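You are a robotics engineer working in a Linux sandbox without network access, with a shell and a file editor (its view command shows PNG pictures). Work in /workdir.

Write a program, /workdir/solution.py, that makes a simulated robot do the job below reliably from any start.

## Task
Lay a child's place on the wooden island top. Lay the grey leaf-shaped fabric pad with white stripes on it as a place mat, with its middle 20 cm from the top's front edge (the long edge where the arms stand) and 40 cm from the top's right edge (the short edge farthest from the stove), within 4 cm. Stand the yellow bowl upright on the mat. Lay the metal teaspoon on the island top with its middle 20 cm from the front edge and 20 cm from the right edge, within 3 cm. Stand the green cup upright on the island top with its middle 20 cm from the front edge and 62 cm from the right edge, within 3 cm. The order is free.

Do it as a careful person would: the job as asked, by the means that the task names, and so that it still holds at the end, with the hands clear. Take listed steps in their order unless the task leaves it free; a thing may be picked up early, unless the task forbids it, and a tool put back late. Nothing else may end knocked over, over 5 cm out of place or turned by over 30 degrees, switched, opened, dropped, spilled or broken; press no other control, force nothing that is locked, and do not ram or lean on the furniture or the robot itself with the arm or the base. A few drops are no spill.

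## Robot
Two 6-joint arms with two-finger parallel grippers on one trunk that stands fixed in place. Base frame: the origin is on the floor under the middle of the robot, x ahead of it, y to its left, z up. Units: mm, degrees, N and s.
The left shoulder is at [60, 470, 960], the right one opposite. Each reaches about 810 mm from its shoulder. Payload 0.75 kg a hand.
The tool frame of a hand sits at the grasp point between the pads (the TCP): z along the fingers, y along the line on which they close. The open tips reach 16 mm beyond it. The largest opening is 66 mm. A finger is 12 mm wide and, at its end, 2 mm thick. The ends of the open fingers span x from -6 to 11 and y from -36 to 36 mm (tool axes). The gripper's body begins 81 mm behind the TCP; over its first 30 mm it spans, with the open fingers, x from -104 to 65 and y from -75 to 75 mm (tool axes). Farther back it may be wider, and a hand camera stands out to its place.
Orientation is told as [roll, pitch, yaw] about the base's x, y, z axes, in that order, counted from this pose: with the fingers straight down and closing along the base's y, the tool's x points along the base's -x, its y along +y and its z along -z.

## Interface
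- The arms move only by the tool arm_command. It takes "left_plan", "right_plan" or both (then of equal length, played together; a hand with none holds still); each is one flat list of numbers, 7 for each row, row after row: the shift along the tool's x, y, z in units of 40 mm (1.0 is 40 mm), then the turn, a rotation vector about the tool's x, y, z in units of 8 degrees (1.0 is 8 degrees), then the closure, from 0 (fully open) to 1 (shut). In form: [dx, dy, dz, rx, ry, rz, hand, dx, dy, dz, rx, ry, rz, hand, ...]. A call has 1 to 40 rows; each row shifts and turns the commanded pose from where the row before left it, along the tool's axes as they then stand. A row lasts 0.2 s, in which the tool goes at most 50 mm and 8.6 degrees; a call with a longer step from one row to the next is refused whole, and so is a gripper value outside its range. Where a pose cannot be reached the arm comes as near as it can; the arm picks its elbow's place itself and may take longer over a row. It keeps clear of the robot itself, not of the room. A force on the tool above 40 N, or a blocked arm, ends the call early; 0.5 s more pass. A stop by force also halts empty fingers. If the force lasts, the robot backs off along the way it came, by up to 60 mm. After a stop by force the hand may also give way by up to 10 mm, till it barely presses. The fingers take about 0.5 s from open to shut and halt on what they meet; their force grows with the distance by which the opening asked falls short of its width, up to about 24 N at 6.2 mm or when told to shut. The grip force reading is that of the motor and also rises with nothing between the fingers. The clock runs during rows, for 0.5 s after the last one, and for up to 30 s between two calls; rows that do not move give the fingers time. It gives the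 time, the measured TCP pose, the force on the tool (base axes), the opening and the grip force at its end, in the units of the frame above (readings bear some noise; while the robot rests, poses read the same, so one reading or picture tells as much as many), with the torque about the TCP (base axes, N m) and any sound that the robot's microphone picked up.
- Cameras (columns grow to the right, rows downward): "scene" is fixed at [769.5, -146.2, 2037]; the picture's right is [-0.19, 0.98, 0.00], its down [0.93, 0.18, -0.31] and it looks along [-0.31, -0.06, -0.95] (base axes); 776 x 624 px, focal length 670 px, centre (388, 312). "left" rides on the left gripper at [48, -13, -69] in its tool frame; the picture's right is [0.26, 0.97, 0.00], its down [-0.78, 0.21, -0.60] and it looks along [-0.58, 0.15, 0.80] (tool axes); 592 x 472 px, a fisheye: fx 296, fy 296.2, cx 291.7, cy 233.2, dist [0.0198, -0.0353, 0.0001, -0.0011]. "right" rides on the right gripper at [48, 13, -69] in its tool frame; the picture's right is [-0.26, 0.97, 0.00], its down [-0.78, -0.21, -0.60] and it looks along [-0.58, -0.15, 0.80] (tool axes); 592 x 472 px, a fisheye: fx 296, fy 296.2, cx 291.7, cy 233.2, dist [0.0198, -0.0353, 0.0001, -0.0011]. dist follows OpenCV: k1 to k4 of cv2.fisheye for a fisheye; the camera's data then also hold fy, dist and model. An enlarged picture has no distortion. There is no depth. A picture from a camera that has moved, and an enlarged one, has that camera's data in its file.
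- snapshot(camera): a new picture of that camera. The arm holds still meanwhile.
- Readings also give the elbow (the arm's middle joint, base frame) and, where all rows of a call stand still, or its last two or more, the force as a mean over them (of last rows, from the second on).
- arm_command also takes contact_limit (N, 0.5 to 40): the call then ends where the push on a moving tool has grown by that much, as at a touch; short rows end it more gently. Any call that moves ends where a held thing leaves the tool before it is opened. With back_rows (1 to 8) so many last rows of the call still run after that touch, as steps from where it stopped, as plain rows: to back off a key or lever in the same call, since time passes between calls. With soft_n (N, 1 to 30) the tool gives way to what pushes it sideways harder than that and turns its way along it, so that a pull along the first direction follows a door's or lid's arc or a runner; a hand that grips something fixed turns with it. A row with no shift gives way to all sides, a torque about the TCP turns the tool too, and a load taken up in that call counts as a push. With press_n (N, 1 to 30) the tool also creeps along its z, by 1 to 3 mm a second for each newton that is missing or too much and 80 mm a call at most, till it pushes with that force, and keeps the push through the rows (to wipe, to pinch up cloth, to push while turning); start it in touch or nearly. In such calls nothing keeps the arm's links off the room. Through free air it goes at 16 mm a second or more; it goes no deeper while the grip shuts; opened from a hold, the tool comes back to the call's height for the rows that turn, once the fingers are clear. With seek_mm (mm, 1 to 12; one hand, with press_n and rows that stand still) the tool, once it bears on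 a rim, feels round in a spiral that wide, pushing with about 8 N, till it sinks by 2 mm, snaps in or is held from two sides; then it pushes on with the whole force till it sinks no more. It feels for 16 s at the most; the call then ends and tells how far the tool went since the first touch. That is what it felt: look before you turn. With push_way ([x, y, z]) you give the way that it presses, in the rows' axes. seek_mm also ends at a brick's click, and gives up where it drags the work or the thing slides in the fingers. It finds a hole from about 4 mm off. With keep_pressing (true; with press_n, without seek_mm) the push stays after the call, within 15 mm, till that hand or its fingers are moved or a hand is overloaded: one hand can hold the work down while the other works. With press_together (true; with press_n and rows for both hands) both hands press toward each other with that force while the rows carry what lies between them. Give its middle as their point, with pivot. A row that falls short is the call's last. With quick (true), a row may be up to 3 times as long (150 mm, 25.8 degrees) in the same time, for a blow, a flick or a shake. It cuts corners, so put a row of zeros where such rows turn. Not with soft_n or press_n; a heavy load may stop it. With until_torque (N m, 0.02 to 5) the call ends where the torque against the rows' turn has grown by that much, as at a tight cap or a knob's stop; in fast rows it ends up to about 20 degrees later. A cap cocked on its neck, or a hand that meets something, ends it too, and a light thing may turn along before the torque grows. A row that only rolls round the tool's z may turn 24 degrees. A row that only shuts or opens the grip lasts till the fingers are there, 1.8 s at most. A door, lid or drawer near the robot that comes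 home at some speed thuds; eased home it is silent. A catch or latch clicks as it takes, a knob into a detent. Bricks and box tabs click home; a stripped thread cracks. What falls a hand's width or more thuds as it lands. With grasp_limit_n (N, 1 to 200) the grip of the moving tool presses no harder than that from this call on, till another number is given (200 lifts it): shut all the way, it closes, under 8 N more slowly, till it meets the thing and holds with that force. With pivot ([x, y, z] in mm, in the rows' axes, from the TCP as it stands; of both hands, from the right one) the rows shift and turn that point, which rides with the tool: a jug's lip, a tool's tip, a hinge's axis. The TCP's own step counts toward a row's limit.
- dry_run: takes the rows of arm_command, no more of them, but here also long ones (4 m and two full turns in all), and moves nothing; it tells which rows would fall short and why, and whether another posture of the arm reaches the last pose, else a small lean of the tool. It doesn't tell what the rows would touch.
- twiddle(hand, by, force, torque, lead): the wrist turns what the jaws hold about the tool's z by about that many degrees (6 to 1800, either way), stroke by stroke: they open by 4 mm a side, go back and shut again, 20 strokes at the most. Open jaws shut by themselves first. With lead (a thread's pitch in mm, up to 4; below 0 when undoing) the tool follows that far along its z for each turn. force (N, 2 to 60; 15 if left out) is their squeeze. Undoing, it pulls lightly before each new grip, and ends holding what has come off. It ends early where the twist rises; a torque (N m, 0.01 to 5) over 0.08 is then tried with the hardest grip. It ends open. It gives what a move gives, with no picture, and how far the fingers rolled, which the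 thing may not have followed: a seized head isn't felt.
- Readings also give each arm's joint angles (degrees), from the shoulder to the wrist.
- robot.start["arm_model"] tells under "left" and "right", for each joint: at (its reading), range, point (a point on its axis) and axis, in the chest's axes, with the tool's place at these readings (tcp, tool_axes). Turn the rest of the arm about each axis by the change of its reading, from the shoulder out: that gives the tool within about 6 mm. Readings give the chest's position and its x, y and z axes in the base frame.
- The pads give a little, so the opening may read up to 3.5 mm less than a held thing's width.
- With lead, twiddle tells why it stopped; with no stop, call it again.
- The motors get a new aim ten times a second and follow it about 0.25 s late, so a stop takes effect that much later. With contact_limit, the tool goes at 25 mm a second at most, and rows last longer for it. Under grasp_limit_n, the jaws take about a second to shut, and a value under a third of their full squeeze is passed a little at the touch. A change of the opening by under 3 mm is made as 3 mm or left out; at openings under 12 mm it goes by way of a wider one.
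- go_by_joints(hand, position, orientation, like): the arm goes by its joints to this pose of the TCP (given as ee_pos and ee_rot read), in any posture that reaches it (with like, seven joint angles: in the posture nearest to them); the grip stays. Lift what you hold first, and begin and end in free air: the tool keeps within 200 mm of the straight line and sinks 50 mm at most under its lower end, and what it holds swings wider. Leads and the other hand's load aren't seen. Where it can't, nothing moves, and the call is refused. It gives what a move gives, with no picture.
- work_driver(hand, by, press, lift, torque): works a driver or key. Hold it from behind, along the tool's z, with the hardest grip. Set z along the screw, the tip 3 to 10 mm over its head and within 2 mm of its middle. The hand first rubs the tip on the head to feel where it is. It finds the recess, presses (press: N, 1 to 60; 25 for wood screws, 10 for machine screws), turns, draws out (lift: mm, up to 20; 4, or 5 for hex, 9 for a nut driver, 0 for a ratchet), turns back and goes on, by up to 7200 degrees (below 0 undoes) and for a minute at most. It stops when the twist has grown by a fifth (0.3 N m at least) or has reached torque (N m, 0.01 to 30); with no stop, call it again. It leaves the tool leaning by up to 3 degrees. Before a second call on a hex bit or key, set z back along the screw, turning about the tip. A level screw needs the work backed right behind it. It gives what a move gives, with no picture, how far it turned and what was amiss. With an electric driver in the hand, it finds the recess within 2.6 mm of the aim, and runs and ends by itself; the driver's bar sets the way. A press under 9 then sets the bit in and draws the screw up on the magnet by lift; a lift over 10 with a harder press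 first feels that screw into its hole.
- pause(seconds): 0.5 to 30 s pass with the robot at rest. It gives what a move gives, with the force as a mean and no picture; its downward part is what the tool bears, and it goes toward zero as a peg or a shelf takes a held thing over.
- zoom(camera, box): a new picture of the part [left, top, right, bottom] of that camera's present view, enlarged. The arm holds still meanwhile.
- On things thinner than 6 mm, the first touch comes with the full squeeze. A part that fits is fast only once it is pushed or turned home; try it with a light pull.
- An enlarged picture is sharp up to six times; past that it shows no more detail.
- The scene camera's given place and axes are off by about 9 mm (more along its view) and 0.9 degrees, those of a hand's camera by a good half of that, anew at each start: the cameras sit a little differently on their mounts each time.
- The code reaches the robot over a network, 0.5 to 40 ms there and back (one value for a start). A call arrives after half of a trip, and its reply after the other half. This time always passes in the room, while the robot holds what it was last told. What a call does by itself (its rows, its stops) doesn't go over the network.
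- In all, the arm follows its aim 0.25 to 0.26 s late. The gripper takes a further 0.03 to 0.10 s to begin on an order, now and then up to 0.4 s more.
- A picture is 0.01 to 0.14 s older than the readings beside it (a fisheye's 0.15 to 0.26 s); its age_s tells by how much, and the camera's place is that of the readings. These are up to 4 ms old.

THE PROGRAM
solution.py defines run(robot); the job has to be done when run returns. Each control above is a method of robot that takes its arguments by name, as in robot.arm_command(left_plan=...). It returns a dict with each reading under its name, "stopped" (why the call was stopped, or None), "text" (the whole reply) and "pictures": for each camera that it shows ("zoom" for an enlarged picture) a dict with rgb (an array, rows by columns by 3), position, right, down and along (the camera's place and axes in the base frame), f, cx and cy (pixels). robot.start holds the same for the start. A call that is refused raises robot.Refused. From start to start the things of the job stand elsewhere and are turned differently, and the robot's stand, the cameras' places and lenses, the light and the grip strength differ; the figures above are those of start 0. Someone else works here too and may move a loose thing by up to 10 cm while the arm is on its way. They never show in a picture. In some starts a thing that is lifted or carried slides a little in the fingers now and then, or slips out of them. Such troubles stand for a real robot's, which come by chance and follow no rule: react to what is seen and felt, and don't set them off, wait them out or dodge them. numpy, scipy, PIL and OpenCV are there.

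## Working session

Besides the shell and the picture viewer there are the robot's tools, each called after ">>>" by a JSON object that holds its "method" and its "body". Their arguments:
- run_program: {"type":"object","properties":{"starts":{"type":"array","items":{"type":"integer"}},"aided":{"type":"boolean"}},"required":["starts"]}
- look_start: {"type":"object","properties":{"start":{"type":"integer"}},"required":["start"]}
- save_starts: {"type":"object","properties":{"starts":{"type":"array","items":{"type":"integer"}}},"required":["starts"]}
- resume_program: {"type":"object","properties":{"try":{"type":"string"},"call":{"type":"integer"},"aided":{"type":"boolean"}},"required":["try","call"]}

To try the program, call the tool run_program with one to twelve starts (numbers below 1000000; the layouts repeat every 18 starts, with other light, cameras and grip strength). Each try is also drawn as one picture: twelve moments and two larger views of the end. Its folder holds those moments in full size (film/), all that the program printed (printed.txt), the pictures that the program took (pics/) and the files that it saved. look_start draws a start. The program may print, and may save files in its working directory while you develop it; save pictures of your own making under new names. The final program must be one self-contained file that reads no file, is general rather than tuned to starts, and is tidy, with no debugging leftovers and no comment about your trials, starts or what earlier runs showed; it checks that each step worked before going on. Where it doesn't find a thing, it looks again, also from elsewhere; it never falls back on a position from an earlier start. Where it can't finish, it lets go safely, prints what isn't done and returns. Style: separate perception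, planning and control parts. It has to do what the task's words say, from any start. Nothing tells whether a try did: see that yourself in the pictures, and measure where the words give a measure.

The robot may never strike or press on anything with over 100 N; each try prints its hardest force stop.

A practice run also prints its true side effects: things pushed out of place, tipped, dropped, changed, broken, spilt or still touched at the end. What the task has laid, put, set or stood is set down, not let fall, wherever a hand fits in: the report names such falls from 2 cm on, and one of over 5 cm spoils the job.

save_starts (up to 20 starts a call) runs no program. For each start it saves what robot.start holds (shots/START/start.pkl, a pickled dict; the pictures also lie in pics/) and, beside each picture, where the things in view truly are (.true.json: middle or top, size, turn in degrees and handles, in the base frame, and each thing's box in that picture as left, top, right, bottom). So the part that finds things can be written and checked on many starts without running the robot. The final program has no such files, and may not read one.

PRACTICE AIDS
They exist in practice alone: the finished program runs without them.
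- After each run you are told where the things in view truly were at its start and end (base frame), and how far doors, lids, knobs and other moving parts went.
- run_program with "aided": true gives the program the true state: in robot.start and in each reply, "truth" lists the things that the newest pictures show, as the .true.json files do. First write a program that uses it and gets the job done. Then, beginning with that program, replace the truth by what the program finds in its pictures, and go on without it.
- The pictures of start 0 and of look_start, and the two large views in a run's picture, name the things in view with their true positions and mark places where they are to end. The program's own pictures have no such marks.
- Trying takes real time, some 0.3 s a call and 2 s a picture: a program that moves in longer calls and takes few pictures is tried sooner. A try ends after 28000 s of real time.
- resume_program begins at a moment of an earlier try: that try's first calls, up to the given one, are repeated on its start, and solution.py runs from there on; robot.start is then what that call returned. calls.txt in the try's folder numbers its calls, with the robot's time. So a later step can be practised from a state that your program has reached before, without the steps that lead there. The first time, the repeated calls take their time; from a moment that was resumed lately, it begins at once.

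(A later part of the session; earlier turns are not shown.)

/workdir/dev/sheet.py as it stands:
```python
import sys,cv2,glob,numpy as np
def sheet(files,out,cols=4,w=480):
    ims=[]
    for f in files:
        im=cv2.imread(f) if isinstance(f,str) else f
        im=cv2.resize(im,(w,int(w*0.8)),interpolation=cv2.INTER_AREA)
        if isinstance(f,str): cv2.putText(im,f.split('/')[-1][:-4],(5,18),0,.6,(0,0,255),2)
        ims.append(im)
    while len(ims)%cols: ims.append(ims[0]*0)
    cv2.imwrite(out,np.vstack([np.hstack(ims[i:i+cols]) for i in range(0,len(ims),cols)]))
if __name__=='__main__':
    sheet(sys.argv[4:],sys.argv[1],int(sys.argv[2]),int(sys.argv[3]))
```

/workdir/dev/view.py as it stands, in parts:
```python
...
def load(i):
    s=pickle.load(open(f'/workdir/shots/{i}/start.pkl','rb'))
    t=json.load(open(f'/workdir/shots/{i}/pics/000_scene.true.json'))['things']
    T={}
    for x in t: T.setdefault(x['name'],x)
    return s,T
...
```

View /workdir/tmp/s.png

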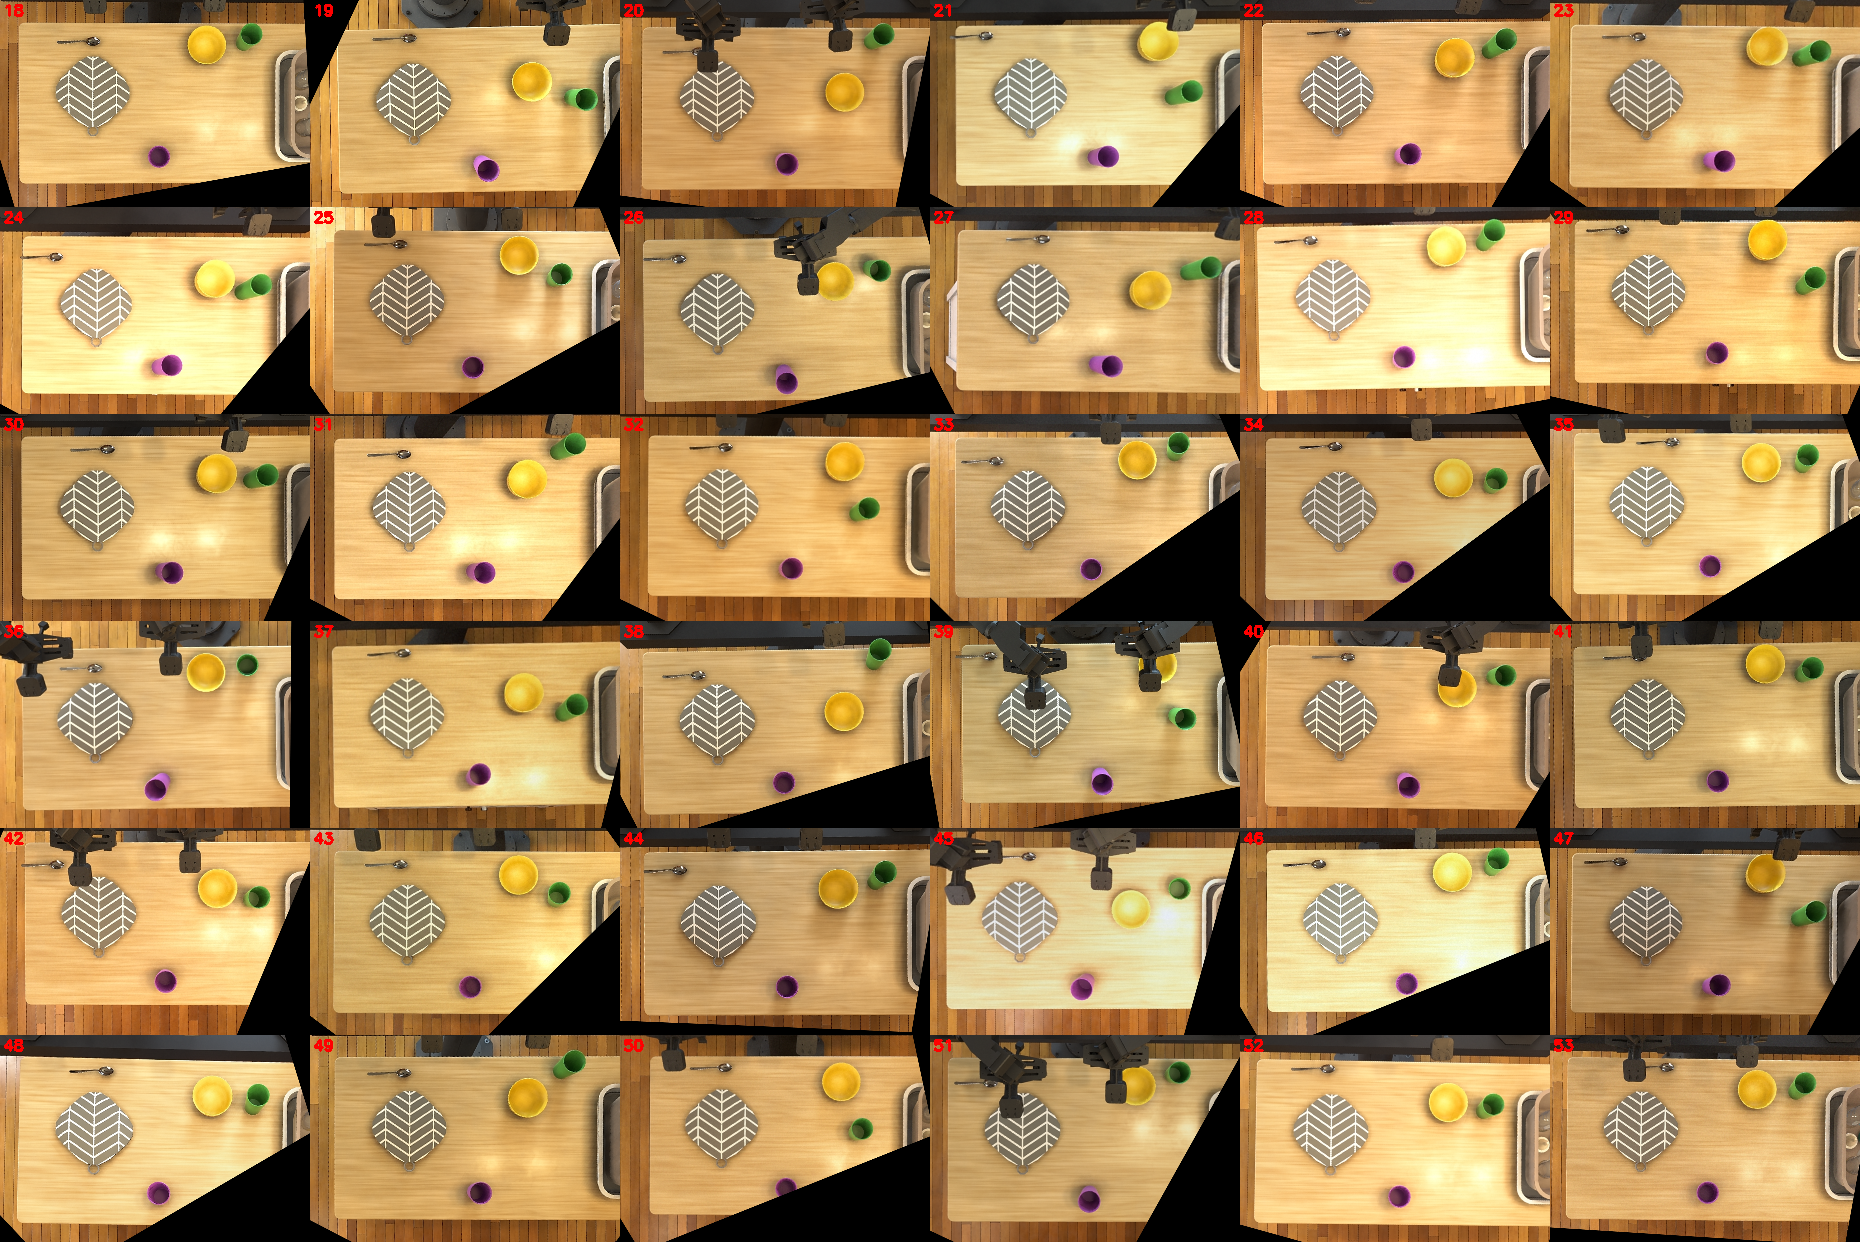

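```bash
cd /workdir/dev; cat > p_head.py <<'EOF'
import cv2
import numpy as np
from dataclasses import dataclass
from scipy import ndimage
from scipy.optimize import least_squares
from scipy.spatial.transform import Rotation

TOP_Z = 905.0
TOP_DEPTH = 520.0
UP = np.array([0.0, 0.0, 1.0])


def turn(axis, degrees):
    return Rotation.from_rotvec(np.radians(degrees) * np.asarray(axis, float)).as_matrix()


def heading(degrees):
    return np.array([np.cos(np.radians(degrees)), np.sin(np.radians(degrees))])


def bearing(vector):
    return float(np.degrees(np.arctan2(vector[1], vector[0])))


def wrap(degrees):
    return (degrees + 180.0) % 360.0 - 180.0


def at_height(xy, z):
    xy = np.asarray(xy, float)
    return np.concatenate([xy, np.broadcast_to(np.asarray(z, float), xy.shape[:-1])[..., None]], -1)

EOF
cat > p_view.py <<'EOF'

class View:
    """A picture with its camera's geometry (pinhole or fisheye)."""

    def __init__(self, picture):
        self.rgb = np.asarray(picture["rgb"], np.float32)
        self.origin = np.array(picture["position"], float)
        u, _, vt = np.linalg.svd(np.array([picture[k] for k in ("right", "down", "along")], float))
        self.axes = u @ vt
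        self.focal = np.array([picture["f"], picture.get("fy", picture["f"])], float)
        self.centre = np.array([picture["cx"], picture["cy"]], float)
        self.dist = np.array(picture["dist"], float) if picture.get("model") == "fisheye" else None

    def corrected(self, rotation, shift):
        """The same picture from a camera that is turned and shifted in the base frame."""
        other = copy.copy(self)
        other.axes = self.axes @ rotation.T
        other.origin = self.origin + shift
        return other

    def _bend(self, angle):
        return angle * np.polyval([*self.dist[::-1], 1.0], angle * angle)

    def project(self, points):
        q = (np.asarray(points, float) - self.origin) @ self.axes.T
        if self.dist is None:
            return q[..., :2] / np.maximum(q[..., 2:], 1e-3) * self.focal + self.centre
        off_axis = np.maximum(np.hypot(q[..., 0], q[..., 1]), 1e-9)
        angle = np.minimum(np.arctan2(off_axis, q[..., 2]), 1.4)
        return q[..., :2] * (self._bend(angle) / off_axis)[..., None] * self.focal + self.centre

    def rays(self, pixels):
        q = (np.asarray(pixels, float) - self.centre) / self.focal
        off_axis = np.maximum(np.hypot(q[..., 0], q[..., 1]), 1e-9)
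        if self.dist is None:
            angle = np.arctan(off_axis)
        else:
            angles = np.linspace(0.0, 1.4, 200)
            angle = np.interp(off_axis, self._bend(angles), angles)
        return at_height(q * (np.sin(angle) / off_axis)[..., None], np.cos(angle)) @ self.axes

    def on_plane(self, pixels, z):
        rays = self.rays(pixels)
        return (self.origin + rays * ((z - self.origin[2]) / rays[..., 2:]))[..., :2]

    def shows(self, pixels):
        height, width = self.rgb.shape[:2]
        inside = np.all((pixels > 2) & (pixels < (width - 3, height - 3)), -1)
        if self.dist is not None:
            inside &= np.linalg.norm((pixels - self.centre) / self.focal, axis=-1) < 1.0
        return inside

    def sample(self, pixels, image=None):
        """Values of the picture (or of an image of its size) at a 2-D array of pixels."""
        pixels = np.clip(pixels, -1e4, 1e4).astype(np.float32)
        return cv2.remap(self.rgb if image is None else image, pixels, None, cv2.INTER_LINEAR,
                         borderMode=cv2.BORDER_REPLICATE)


@dataclass
class Frame:
    """A level frame: its origin in the base frame and its turn in degrees."""
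    origin: np.ndarray
    yaw: float = 0.0

    def to_base(self, xy):
        return self.origin + np.asarray(xy, float) @ turn(UP, self.yaw)[:2, :2].T

    def from_base(self, xy):
        return (np.asarray(xy, float) - self.origin) @ turn(UP, self.yaw)[:2, :2]


class PlanView:
    """A picture redrawn as seen from straight above, on a level plane at height z."""

    def __init__(self, view, frame, x_range, y_range, z, cell):
        self.cell = cell
        grid = np.stack(np.meshgrid(np.arange(*x_range, cell), np.arange(*y_range, cell), indexing="ij"), -1)
        self.xy = frame.to_base(grid)
        self.pixels = view.project(at_height(self.xy, z))
        self.valid = view.shows(self.pixels)
        self.rgb = view.sample(self.pixels)

EOF
sed -i '1i import copy\n' p_head.py
cat > p_island.py <<'EOF'

def contrast(rgb, axis):
    """How much the colour changes along an axis, relative to its brightness."""
    smooth = np.log(ndimage.gaussian_filter1d(rgb, 1.0, axis=1 - axis) + 25.0)
    return np.linalg.norm(np.gradient(smooth, axis=axis), axis=-1)


def rough_island(view):
    """The top's front right corner and turn, to a few millimetres."""
    best = (-1.0, 0.0, 0.0)
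    for yaw in np.arange(-12.0, 12.1, 1.0):
        plan = PlanView(view, Frame(np.zeros(2), yaw), (120, 1020), (-350, 350), TOP_Z, 3.0)
        lines = (np.minimum(contrast(plan.rgb, 0), 0.15) * plan.valid).sum(1) / (plan.valid.sum(1) + 30)
        gap = int(TOP_DEPTH / plan.cell)
        pairs = lines[:-gap] * ndimage.maximum_filter1d(lines, 11)[gap:]
        best = max(best, (pairs.max(), yaw, 120 + plan.cell * pairs.argmax()))
    _, yaw, front = best
    frame = Frame(np.zeros(2), yaw)
    plan = PlanView(view, frame, (front + 25, front + TOP_DEPTH - 25), (-900, 600), TOP_Z, 2.0)
    across = ndimage.maximum_filter1d(contrast(plan.rgb, 1), 5, axis=1)
    seen = plan.valid.sum(0)
    broken = (((across > 0.035) & plan.valid).sum(0) > 0.7 * seen) | (seen < 25)
    runs, count = ndimage.label(~broken)
    if not count:
        return None
    longest = np.flatnonzero(runs == np.bincount(runs[runs > 0]).argmax())
    return Frame(frame.to_base([front, -900 + plan.cell * (longest[0] - 3)]), yaw)


def edge_pixels(view, frame, start, end, reach):
    """Pixels of the strongest colour step across a line on the top."""
    line = np.linspace(start, end, 70)
    normal = heading(bearing(line[-1] - line[0]) + 90.0)
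    offsets = np.arange(-reach, reach + 0.1, 1.0)
    pixels = view.project(at_height(frame.to_base(line[:, None] + offsets[:, None] * normal), TOP_Z))
    strength = contrast(view.sample(pixels), 1)
    found = pixels[np.arange(len(line)), strength.argmax(1)]
    return found[view.shows(pixels).all(1)]


@dataclass
class Island:
    """The top's frame (x from the front edge, y from the right edge) and the scene camera's correction."""
    frame: Frame
    rotation: np.ndarray
    shift: np.ndarray


def find_island(view):
    """Fits the top's three edges; their known shape also corrects the camera's tilt and height."""
    frame = rough_island(view)
    if frame is None:
        return None

    def unpack(p):
        return Island(Frame(p[:2], p[2]), Rotation.from_rotvec([p[3], p[4], 0.0], degrees=True).as_matrix(), p[5] * UP)

    def misses(p, edges):
        island = unpack(p)
        fixed = view.corrected(island.rotation, island.shift)
        return [island.frame.from_base(fixed.on_plane(pixels, TOP_Z))[:, axis] - value
                for pixels, (axis, value) in zip(edges, ((0, 0.0), (0, TOP_DEPTH), (1, 0.0)))]

    def residuals(p, edges):
        return np.concatenate([0.4 * np.concatenate(misses(p, edges)), p[3:] / (0.7, 0.7, 15.0)])

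    lines = (((0, 30), (0, 900)), ((TOP_DEPTH, 30), (TOP_DEPTH, 900)), ((30, 0), (TOP_DEPTH - 30, 0)))
    p = np.array([*frame.origin, frame.yaw, 0.0, 0.0, 0.0])
    for reach in (16.0, 6.0, 4.0):
        island = unpack(p)
        fixed = view.corrected(island.rotation, island.shift)
        edges = [edge_pixels(fixed, island.frame, start, end, reach) for start, end in lines]
        p = least_squares(residuals, p, args=(edges,), loss="cauchy", x_scale=(10, 10, 1, 1, 1, 10)).x
    front, _, right = (np.sum(np.abs(miss) < 2.5) for miss in misses(p, edges))
    return unpack(p) if front >= 20 and right >= 20 else None

EOF
cat > t_island.py <<'EOF'
import sys,time
exec(open('p_head.py').read()+open('p_view.py').read()+open('p_island.py').read())
from view import load
E=[]
for i in range(58):
    s,T=load(i); v=View(s['pictures']['scene']); c=np.array(T['island top']['top'][:2])-(260,400)
    t=time.time(); r=rough_island(v); isl=find_island(v)
    if isl is None: print(i,'FAIL',r.origin-c);continue
    E.append([*(isl.frame.origin-c),isl.frame.yaw,isl.shift[2],*np.degrees(Rotation.from_matrix(isl.rotation).as_rotvec()[:2]),*(r.origin-c),time.time()-t])
E=np.array(E);np.set_printoptions(precision=1,suppress=True,linewidth=200)
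print(E.mean(0),E.std(0),np.abs(E).max(0),sep='\n');print(E[:,0],E[:,1],sep='\n')
EOF
python3 t_island.py
```

```text
[-1.3  3.9  0.1  2.6 -0.   0.   1.   9.9  0.5]
[10.6 36.2  0.5 14.   0.6  0.4 13.3 32.5  0. ]
[ 30.4 253.6   1.2  33.6   3.1   1.7  37.  234.    0.5]
[  1.7  -4.5  -5.2  -3.  -16.3  -6.8   7.5  10.3 -10.3  -0.1   3.4 -10.4 -30.4  -2.1  -1.7  12.1  -7.7   1.5  -3.1  23.3  14.2   2.6  -0.3   9.4   4.6 -11.5  23.9  -1.    2.5 -18.7   1.4   2.3  -9.1
   3.5   0.8 -14.    8.5 -18.3  30.2   0.9   3.7   4.4 -15.1  -1.9  -1.   -8.   -4.  -13.6   8.5   0.4 -14.9   5.7   0.4  -4.7 -14.3 -10.3  -6.    3.1]
[-17.2  -7.2  -2.7 -19.    1.8  -9.    6.2  -3.9  -5.9 -15.1   1.6   7.4   3.8  -0.2  -6.  -17.9  -5.1  -6.6 -10.6  -7.4 253.6   3.1   0.7  -4.5  -0.1  -9.2   0.8  15.3 -12.1  10.4  -1.6   3.1  20.9
  84.    4.3  -3.9  -9.6   8.3  -5.8  -5.8  10.4 -10.3  -4.5  -2.7 -21.9 -21.1   8.7   4.1   1.2  -5.    5.2  -5.4   1.4  -7.7   2.5 -10.   13.8  26.1]
```

```bash
cd /workdir/dev; sed -i 's/> 0.7 \* seen/> 0.85 * seen/' p_island.py; python3 t_island.py | head -4; python3 -c "
from view import *
R0=np.diag([-1.,1,-1])
np.set_printoptions(precision=2,suppress=True,linewidth=200)
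out=[]
for h in ('left','right'):
    acc=[];P=[]
    for i in range(58):
        s,T=load(i); p=s['pictures'][h]; v=View(p)
        R=Rotation.from_euler('xyz',s[h+'_ee_rot'],degrees=True).as_matrix()@R0
        P.append([*(R.T@(v.origin-s[h+'_ee_pos'])),*(R.T@v.axes[2]),*v.focal,*v.centre,*v.rgb.shape[:2],p.get('model')=='fisheye'])
        if v.rgb.shape[:2]==(472,592):
            f=v.rgb.astype(float); acc.append((f[...,0]-f[...,2]<0.25*f[...,0]+4)&(f.max(-1)<130))
    P=np.array(P,float);print(P.min(0),P.max(0),sep='\n')
    out.append((np.mean(acc,0)*255).astype(np.uint8))
cv2.imwrite('../tmp/s.png',np.hstack(out))
"
```

```text
[-1.1 -0.5  0.1  2.8 -0.   0.   1.   5.5  0.5]
[10.3 14.8  0.5 13.7  0.6  0.3 13.3 13.3  0. ]
[30.8 84.   1.3 33.3  3.1  0.8 37.  34.   0.5]
[  1.7  -4.5  -5.2  -3.  -16.3  -6.8   7.5  10.3 -10.3  -0.1   3.4 -10.4 -30.8  -2.1  -1.7  12.1  -7.7   1.3  -3.1  23.3   5.9   2.6  -0.3   9.4   4.6 -11.5  23.9  -1.    2.5 -18.7   1.4   2.3  -9.1
[ 44.63 -12.78 -69.34  -0.58   0.15   0.8  296.   296.2  291.7  233.2  472.   592.     1.  ]
[ 47.48 -11.82 -65.47  -0.57   0.16   0.8  296.   296.2  291.7  233.2  472.   592.     1.  ]
[ 44.76  12.52 -69.74  -0.58  -0.15   0.8  296.   296.2  291.7  233.2  472.   592.     1.  ]
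[ 47.5   13.4  -65.42  -0.57  -0.15   0.8  296.   296.2  291.7  233.2  472.   592.     1.  ]
```

View /workdir/tmp/s.png

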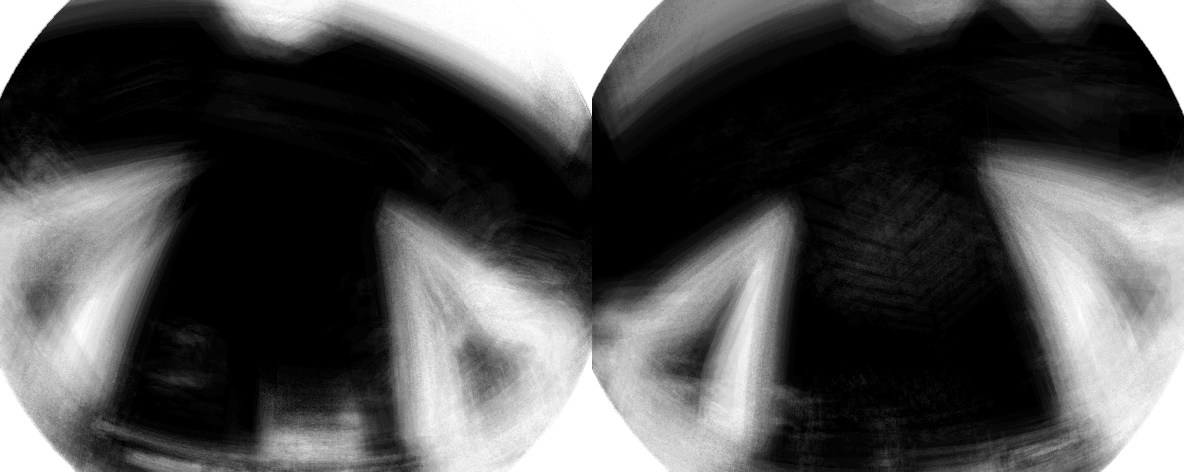

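```bash
cd /workdir/dev; python3 -c "
from view import *
from sheet import sheet
R0=np.diag([-1.,1,-1])
np.set_printoptions(precision=2,suppress=True,linewidth=200)
L=pickle.load(open('../runs/003_start0/log.pkl','rb'))
last={}
for tag,h,p,R,r in L:
    if h+'_ee_pos' in r: last[h]=r
    if tag=='snap' and h in r['pictures']:
        v=View(r['pictures'][h]);s=last[h]
        R=Rotation.from_euler('xyz',s[h+'_ee_rot'],degrees=True).as_matrix()@R0
        print(h,R.T@(v.origin-s[h+'_ee_pos']),R.T@v.axes[2],list(r)[:6])
ims=[];br=[]
for i in range(58):
    s,T=load(i); br.append((np.median(s['pictures']['left']['rgb'][150:330,220:380].sum(-1)),i))
br.sort(); ids=[i for _,i in br[:3]+br[-5:]]
for i in ids:
    s,T=load(i); ims.append(s['pictures']['left']['rgb'][...,::-1].copy())
for i in (45,46,28,51):
    s,T=load(i); ims.append(s['pictures']['right']['rgb'][...,::-1].copy())
print(ids);sheet(ims,'../tmp/s.png',4,400)
"
```

```text
Traceback (most recent call last):
  File "<string>", line 11, in <module>
    v=View(r['pictures'][h]);s=last[h]
                               ~~~~^^^
KeyError: 'left'
```

View /workdir/tmp/s.png

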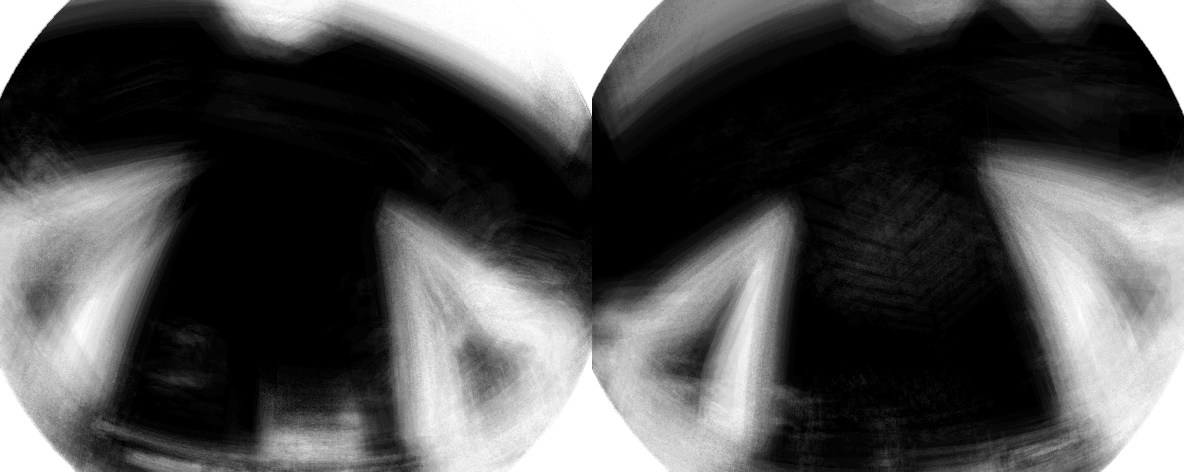

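```bash
cd /workdir/dev; python3 -c "
from view import *
from sheet import sheet
R0=np.diag([-1.,1,-1])
np.set_printoptions(precision=2,suppress=True,linewidth=200)
L=pickle.load(open('../runs/003_start0/log.pkl','rb'))
last={}
for tag,h,p,R,r in L:
    if h+'_ee_pos' in r: last[h]=r
    if tag=='snap' and h in r['pictures'] and h in last:
        v=View(r['pictures'][h]);s=last[h]
        R=Rotation.from_euler('xyz',s[h+'_ee_rot'],degrees=True).as_matrix()@R0
        print(h,R.T@(v.origin-s[h+'_ee_pos']),R.T@v.axes[2],list(r)[:6])
ims=[];br=[]
for i in range(58):
    s,T=load(i); br.append((np.median(s['pictures']['left']['rgb'][150:330,220:380].sum(-1)),i))
br.sort(); ids=[i for _,i in br[:3]+br[-5:]]
for i in ids:
    s,T=load(i); ims.append(s['pictures']['left']['rgb'][...,::-1].copy())
for i in (45,46,28,51):
    s,T=load(i); ims.append(s['pictures']['right']['rgb'][...,::-1].copy())
print(ids);sheet(ims,'../tmp/s2.png',4,400)
"
```

```text
left [ 47.   -12.48 -69.14] [-0.58  0.15  0.8 ] ['stopped', 'text', 'taken', 'truth', 'pictures']
left [ 47.34 -12.36 -68.89] [-0.58  0.15  0.8 ] ['stopped', 'text', 'taken', 'truth', 'pictures']
left [ 47.07 -12.62 -68.63] [-0.58  0.16  0.8 ] ['stopped', 'text', 'taken', 'truth', 'pictures']
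left [ 47.24 -12.32 -68.9 ] [-0.58  0.15  0.8 ] ['stopped', 'text', 'taken', 'truth', 'pictures']
left [ 47.26 -12.32 -69.01] [-0.58  0.15  0.8 ] ['stopped', 'text', 'taken', 'truth', 'pictures']
left [ 46.99 -12.3  -68.84] [-0.58  0.15  0.8 ] ['stopped', 'text', 'taken', 'truth', 'pictures']
left [ 47.04 -12.7  -68.87] [-0.58  0.15  0.8 ] ['stopped', 'text', 'taken', 'truth', 'pictures']
right [ 46.99  12.92 -69.31] [-0.58 -0.15  0.8 ] ['stopped', 'text', 'taken', 'truth', 'pictures']
right [ 46.93  12.86 -69.25] [-0.58 -0.15  0.8 ] ['stopped', 'text', 'taken', 'truth', 'pictures']
right [ 47.2   13.02 -69.2 ] [-0.58 -0.15  0.8 ] ['stopped', 'text', 'taken', 'truth', 'pictures']
right [ 46.9   13.06 -69.52] [-0.58 -0.15  0.8 ] ['stopped', 'text', 'taken', 'truth', 'pictures']
[47, 39, 26, 37, 52, 45, 28, 5]
```

View /workdir/tmp/s2.png

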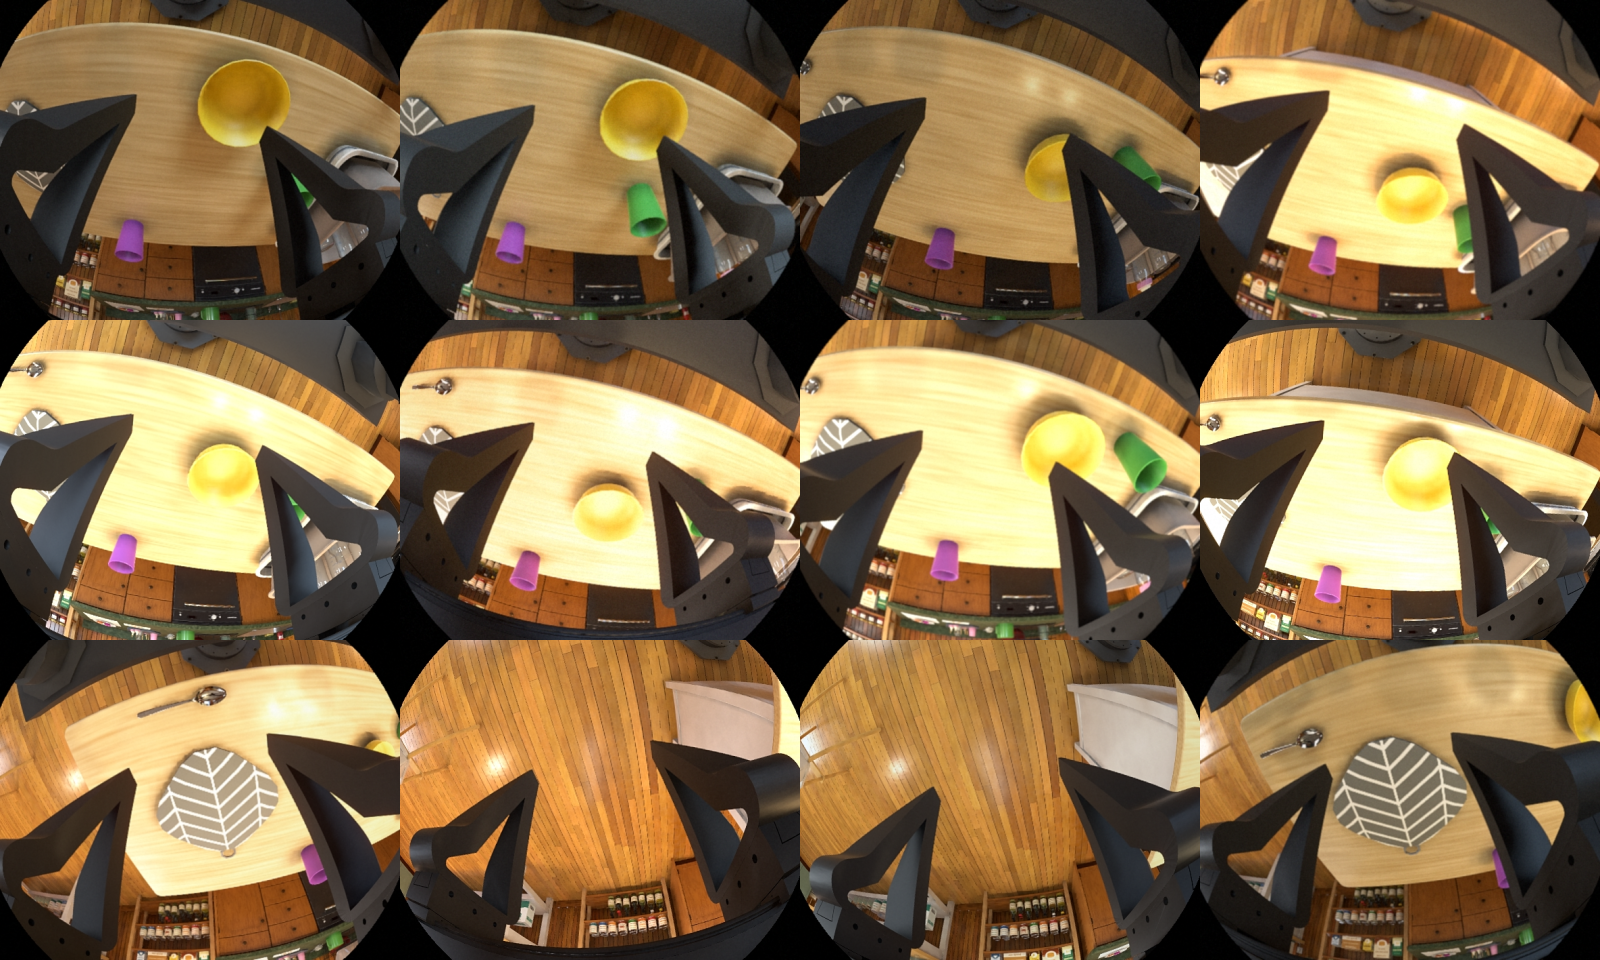

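```bash
cd /workdir/dev; cat > t_tips.py <<'EOF'
exec(open('p_head.py').read()+open('p_view.py').read())
from view import load
R0=np.diag([-1.,1,-1])
np.set_printoptions(precision=1,suppress=True,linewidth=200)
# image-plane wedges (left camera), mirrored for the right
def wedge(img,near,a0,a1):
    r=45;yy,xx=np.mgrid[-r:r+1,-r:r+1];best=(-1,)
    for da in range(-8,9,2):
      for db in range(-8,9,2):
        m=np.zeros((2*r+1,2*r+1),np.uint8)
        cv2.fillPoly(m,[np.array([(r,r),r+200*heading(a0+da),r+200*heading(a1+db)]).round().astype(np.int32)],1)
        d=ndimage.distance_transform_edt(m)-ndimage.distance_transform_edt(1-m)
        k=np.sign(d)*(abs(d)<5)*(np.hypot(xx,yy)<r);k=np.where(k>0,-1/(k>0).sum(),np.where(k<0,1/(k<0).sum(),0)).astype(np.float32)
        x,y=near;sub=img[y-90:y+91,x-90:x+91];sc=cv2.matchTemplate(sub,k,cv2.TM_CCORR);j=np.unravel_index(sc.argmax(),sc.shape)
        best=max(best,(sc.max(),x-45+j[1],y-45+j[0],a0+da,a1+db))
    return best
for h in('left','right'):
  out=[]
  for i in range(58):
    s,T=load(i);v=View(s['pictures'][h]);R=Rotation.from_euler('xyz',s[h+'_ee_rot'],degrees=True).as_matrix()@R0
    v.origin=R.T@(v.origin-s[h+'_ee_pos']);v.axes=v.axes@R
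    img=np.log(v.rgb[...,0]+15)
    W=[((200,150),108,165),((385,205),88,35)] if h=='left' else [((383,150),72,15),((198,205),92,145)]
    row=[]
    for near,a0,a1 in W:
        b=wedge(img,near,a0,a1);row+=[*b,*v.on_plane(np.array(b[1:3],float),16)]
    out.append(row)
  out=np.array(out);print(h,out.mean(0),out.std(0),out.min(0),out.max(0),sep='\n')
EOF
python3 t_tips.py
```

```text
left
[  0.9 197.2 153.7 101.9 170.2   8.4 -32.7   0.8 383.3 203.3  94.1  31.9   6.3  31.1]
[ 0.1 11.  10.6  1.2  2.3  3.6  3.7  0.1  9.9 15.7  5.   3.3  6.2  4.6]
[  0.8 174.  131.  100.  163.    0.2 -40.6   0.6 362.  179.   80.   27.  -13.4  23.2]
[  1.1 220.  174.  106.  173.   16.8 -25.4   0.9 403.  250.   96.   43.   15.8  45.1]
right
[  0.9 384.3 151.6  78.3   9.7   8.6  32.9   0.8 195.8 197.2  84.  149.1   8.5 -31.1]
[ 0.1 11.7 11.9  1.   2.5  4.2  3.9  0.1  9.   9.7  0.3  2.3  3.7  3.7]
[  0.5 361.  126.   76.    7.   -3.7  25.2   0.7 174.  179.   84.  137.   -0.2 -42.3]
[  1.  425.  178.   80.   17.   16.6  46.2   0.9 217.  220.   86.  153.   16.  -24.4]
```

```bash
cd /workdir/dev; python3 -c "
from view import *
ims=[]
for i in (0,28,26):
    s,T=load(i); ims.append(cv2.resize(s['pictures']['left']['rgb'][110:330,130:470,::-1],None,fx=1.5,fy=1.5))
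cv2.imwrite('../tmp/s.png',np.hstack(ims))"
```

```text
(no output)
```

View /workdir/tmp/s.png

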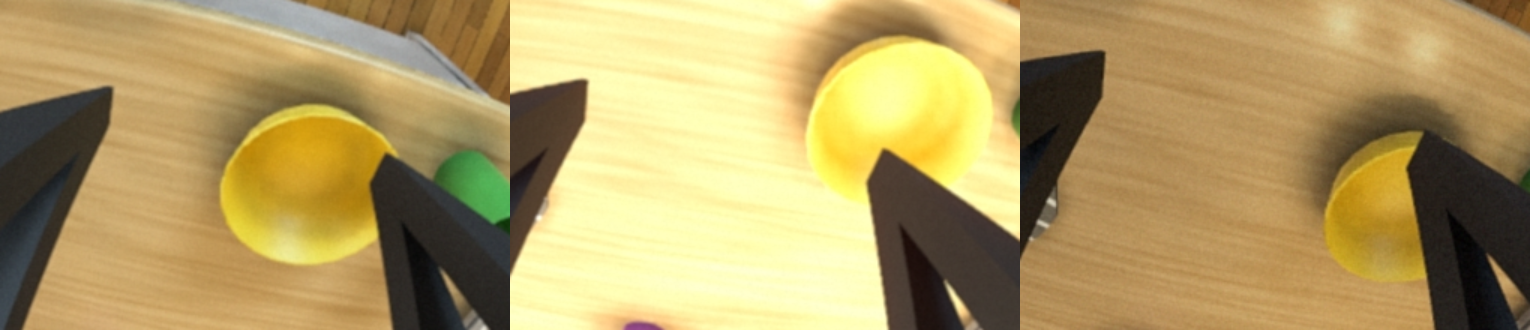

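```bash
cd /workdir/dev; cat > t_tips.py <<'EOF'
exec(open('p_head.py').read()+open('p_view.py').read())
from view import load
R0=np.diag([-1.,1,-1])
np.set_printoptions(precision=1,suppress=True,linewidth=200)
def toolview(s,h):
    v=View(s['pictures'][h]);R=Rotation.from_euler('xyz',s[h+'_ee_rot'],degrees=True).as_matrix()@R0
    v.origin=R.T@(v.origin-s[h+'_ee_pos']);v.axes=v.axes@R;return v
s,T=load(0);v=toolview(s,'left')
obs={-1:[(130,186.7),(204.7,168.7),(203.3,192),(146.7,330)],1:[(470,278),(388,212),(377.3,232.7),(392,330)]}
def model(p): return np.array([(p[3],p[4],-15),(8.5,33.3,16),(p[5],33,16),(p[6],33,-30)])
def res(p):
    w=v.corrected(np.eye(3),p[:3]);M=model(p);out=[]
    for sg in(-1,1):
        m=M*(1,sg,1);o=np.array(obs[sg]);out+=list((w.project(m[1:3])-o[1:3]).ravel())
        for a,b,k in((1,0,0),(2,3,3)):
            n=np.cross(m[a]-w.origin,m[b]-w.origin);out.append(296*w.rays(o[k])@n/np.linalg.norm(n))
    return out
r=least_squares(res,[0,0,0,12,50,-2,-8]);print(r.x,r.fun,model(r.x))
EOF
python3 t_tips.py
```

```text
[ 6.6 -2.3 -3.6  7.3 62.6 -0.9 -8.4] [-1.9 -0.5 -2.5  0.4  0.   3.2 -1.  -0.3 -1.3 -1.   0.   2.3] [[  7.3  62.6 -15. ]
 [  8.5  33.3  16. ]
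 [ -0.9  33.   16. ]
 [ -8.4  33.  -30. ]]
```

```bash
cd /workdir/dev; cat > p_hand.py <<'EOF'

def in_tool_frame(view, pose):
    other = copy.copy(view)
    other.origin = pose.axes.T @ (view.origin - pose.position)
    other.axes = view.axes @ pose.axes
    return other


def finger_outline(side, opening, reach=1.0):
    """Corners of a finger's outline in the tool frame: outer flank, both ends of the tip, inner flank."""
    corners = FINGER_OUTLINE.copy()
    corners[[0, 3]] = corners[[1, 2]] + reach * (corners[[0, 3]] - corners[[1, 2]])
    return (corners + (0.0, opening / 2, 0.0)) * (1, side, 1)


def find_camera_shift(view, pose, opening):
    """Where a hand's camera sits against its given place (tool frame), from the fingers in its picture."""
    local = in_tool_frame(view, pose)
    points, normals = [], []
    for side in (-1, 1):
        corners = finger_outline(side, opening, 0.6)
        middle = local.project(corners).mean(0)
        for a, b in zip(corners, corners[1:]):
            first, last = local.project([a, b])
            normal = heading(bearing(last - first) + 90.0)
            points.append(np.linspace(a, b, 14)[1:-1])
            normals += [normal * np.sign(normal @ (first - middle))] * 12
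    points, normals = np.concatenate(points), np.array(normals)
    brightness = np.log(view.rgb[..., 0] + 15.0)
    shift = np.zeros(3)
    for step, count, blur in ((1.5, 12, 2.5), (0.4, 6, 0.7)):
        image = cv2.GaussianBlur(brightness, (0, 0), blur)
        ticks = step * np.arange(-count, count + 1)
        shifts = shift + np.stack(np.meshgrid(ticks, ticks, ticks), -1).reshape(-1, 3)
        pixels = local.project(points - shifts[:, None])
        across = (1.0 + blur) * normals
        scores = np.tanh(view.sample(pixels + across, image) - view.sample(pixels - across, image)).mean(1)
        shift = shifts[scores.argmax()]
    return shift if scores.max() > 0.3 else None


def finger_mask(view, pose, opening):
    """Pixels of a hand's picture that its fingers may cover."""
    local = in_tool_frame(view, pose)
    mask = np.zeros(view.rgb.shape[:2], np.uint8)
    for side in (-1, 1):
        corners = local.project(finger_outline(side, opening))
        corners[[0, 3]] += 8.0 * (corners[[0, 3]] - corners[[1, 2]])
        cv2.fillPoly(mask, [corners.round().astype(np.int32)], 1)
    return cv2.dilate(mask, disc(7)).astype(bool)

EOF
cat >> p_head.py <<'EOF'

def disc(radius):
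    return cv2.getStructuringElement(cv2.MORPH_ELLIPSE, (2 * radius + 1,) * 2)


@dataclass
class Pose:
    position: np.ndarray
    axes: np.ndarray


FINGER_OUTLINE = np.array([(7.3, 29.6, -15.0), (8.5, 0.3, 16.0), (-0.9, 0.0, 16.0), (-8.4, 0.0, -30.0)])
TOOL_DOWN = np.diag([-1.0, 1.0, -1.0])
def read_pose(r,h): return Pose(np.array(r[h+'_ee_pos'],float),Rotation.from_euler('xyz',r[h+'_ee_rot'],degrees=True).as_matrix()@TOOL_DOWN)
EOF
cat > t_tips.py <<'EOF'
import time
exec(open('p_head.py').read()+open('p_view.py').read()+open('p_hand.py').read().replace('return shift if scores.max() > 0.3 else None','return np.r_[shift,scores.max()]'))
from view import load
from sheet import sheet
np.set_printoptions(precision=2,suppress=True,linewidth=200)
ims=[]
for h in('left','right'):
    out=[]
    for i in range(58):
        s,T=load(i);v=View(s['pictures'][h]);P=read_pose(s,h);t=time.time()
        sh=find_camera_shift(v,P,66);out.append([*sh,time.time()-t])
    out=np.array(out);print(out.mean(0),out.std(0),out.min(0),out.max(0),sep='\n')
    for i in list(np.argsort(out[:,3])[:2])+list(np.argsort(-np.linalg.norm(out[:,:3],axis=1))[:2]):
        s,T=load(i);v=View(s['pictures'][h]);P=read_pose(s,h);w=v.corrected(np.eye(3),P.axes@out[i,:3])
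        im=s['pictures'][h]['rgb'][...,::-1].copy();m=finger_mask(w,P,66);im[m^ndimage.binary_erosion(m)]=(255,0,0)
        for sd in(-1,1): cv2.polylines(im,[in_tool_frame(w,P).project(finger_outline(sd,66)).round().astype(np.int32)],False,(0,255,0))
        ims.append(im)
sheet(ims,'../tmp/s.png',4,400)
EOF
python3 t_tips.py
```

```text
[ 1.04  0.28 -2.24  0.6   0.11]
[4.4  3.53 4.37 0.05 0.02]
[ -6.8  -6.8 -12.8   0.5   0.1]
[13.5   7.9   6.4   0.71  0.19]
[ 0.27  0.05 -1.61  0.58  0.11]
[4.   3.17 5.52 0.06 0.01]
[-11.3   -7.1  -18.8    0.45   0.09]
[ 9.4   7.9  11.6   0.7   0.14]
```

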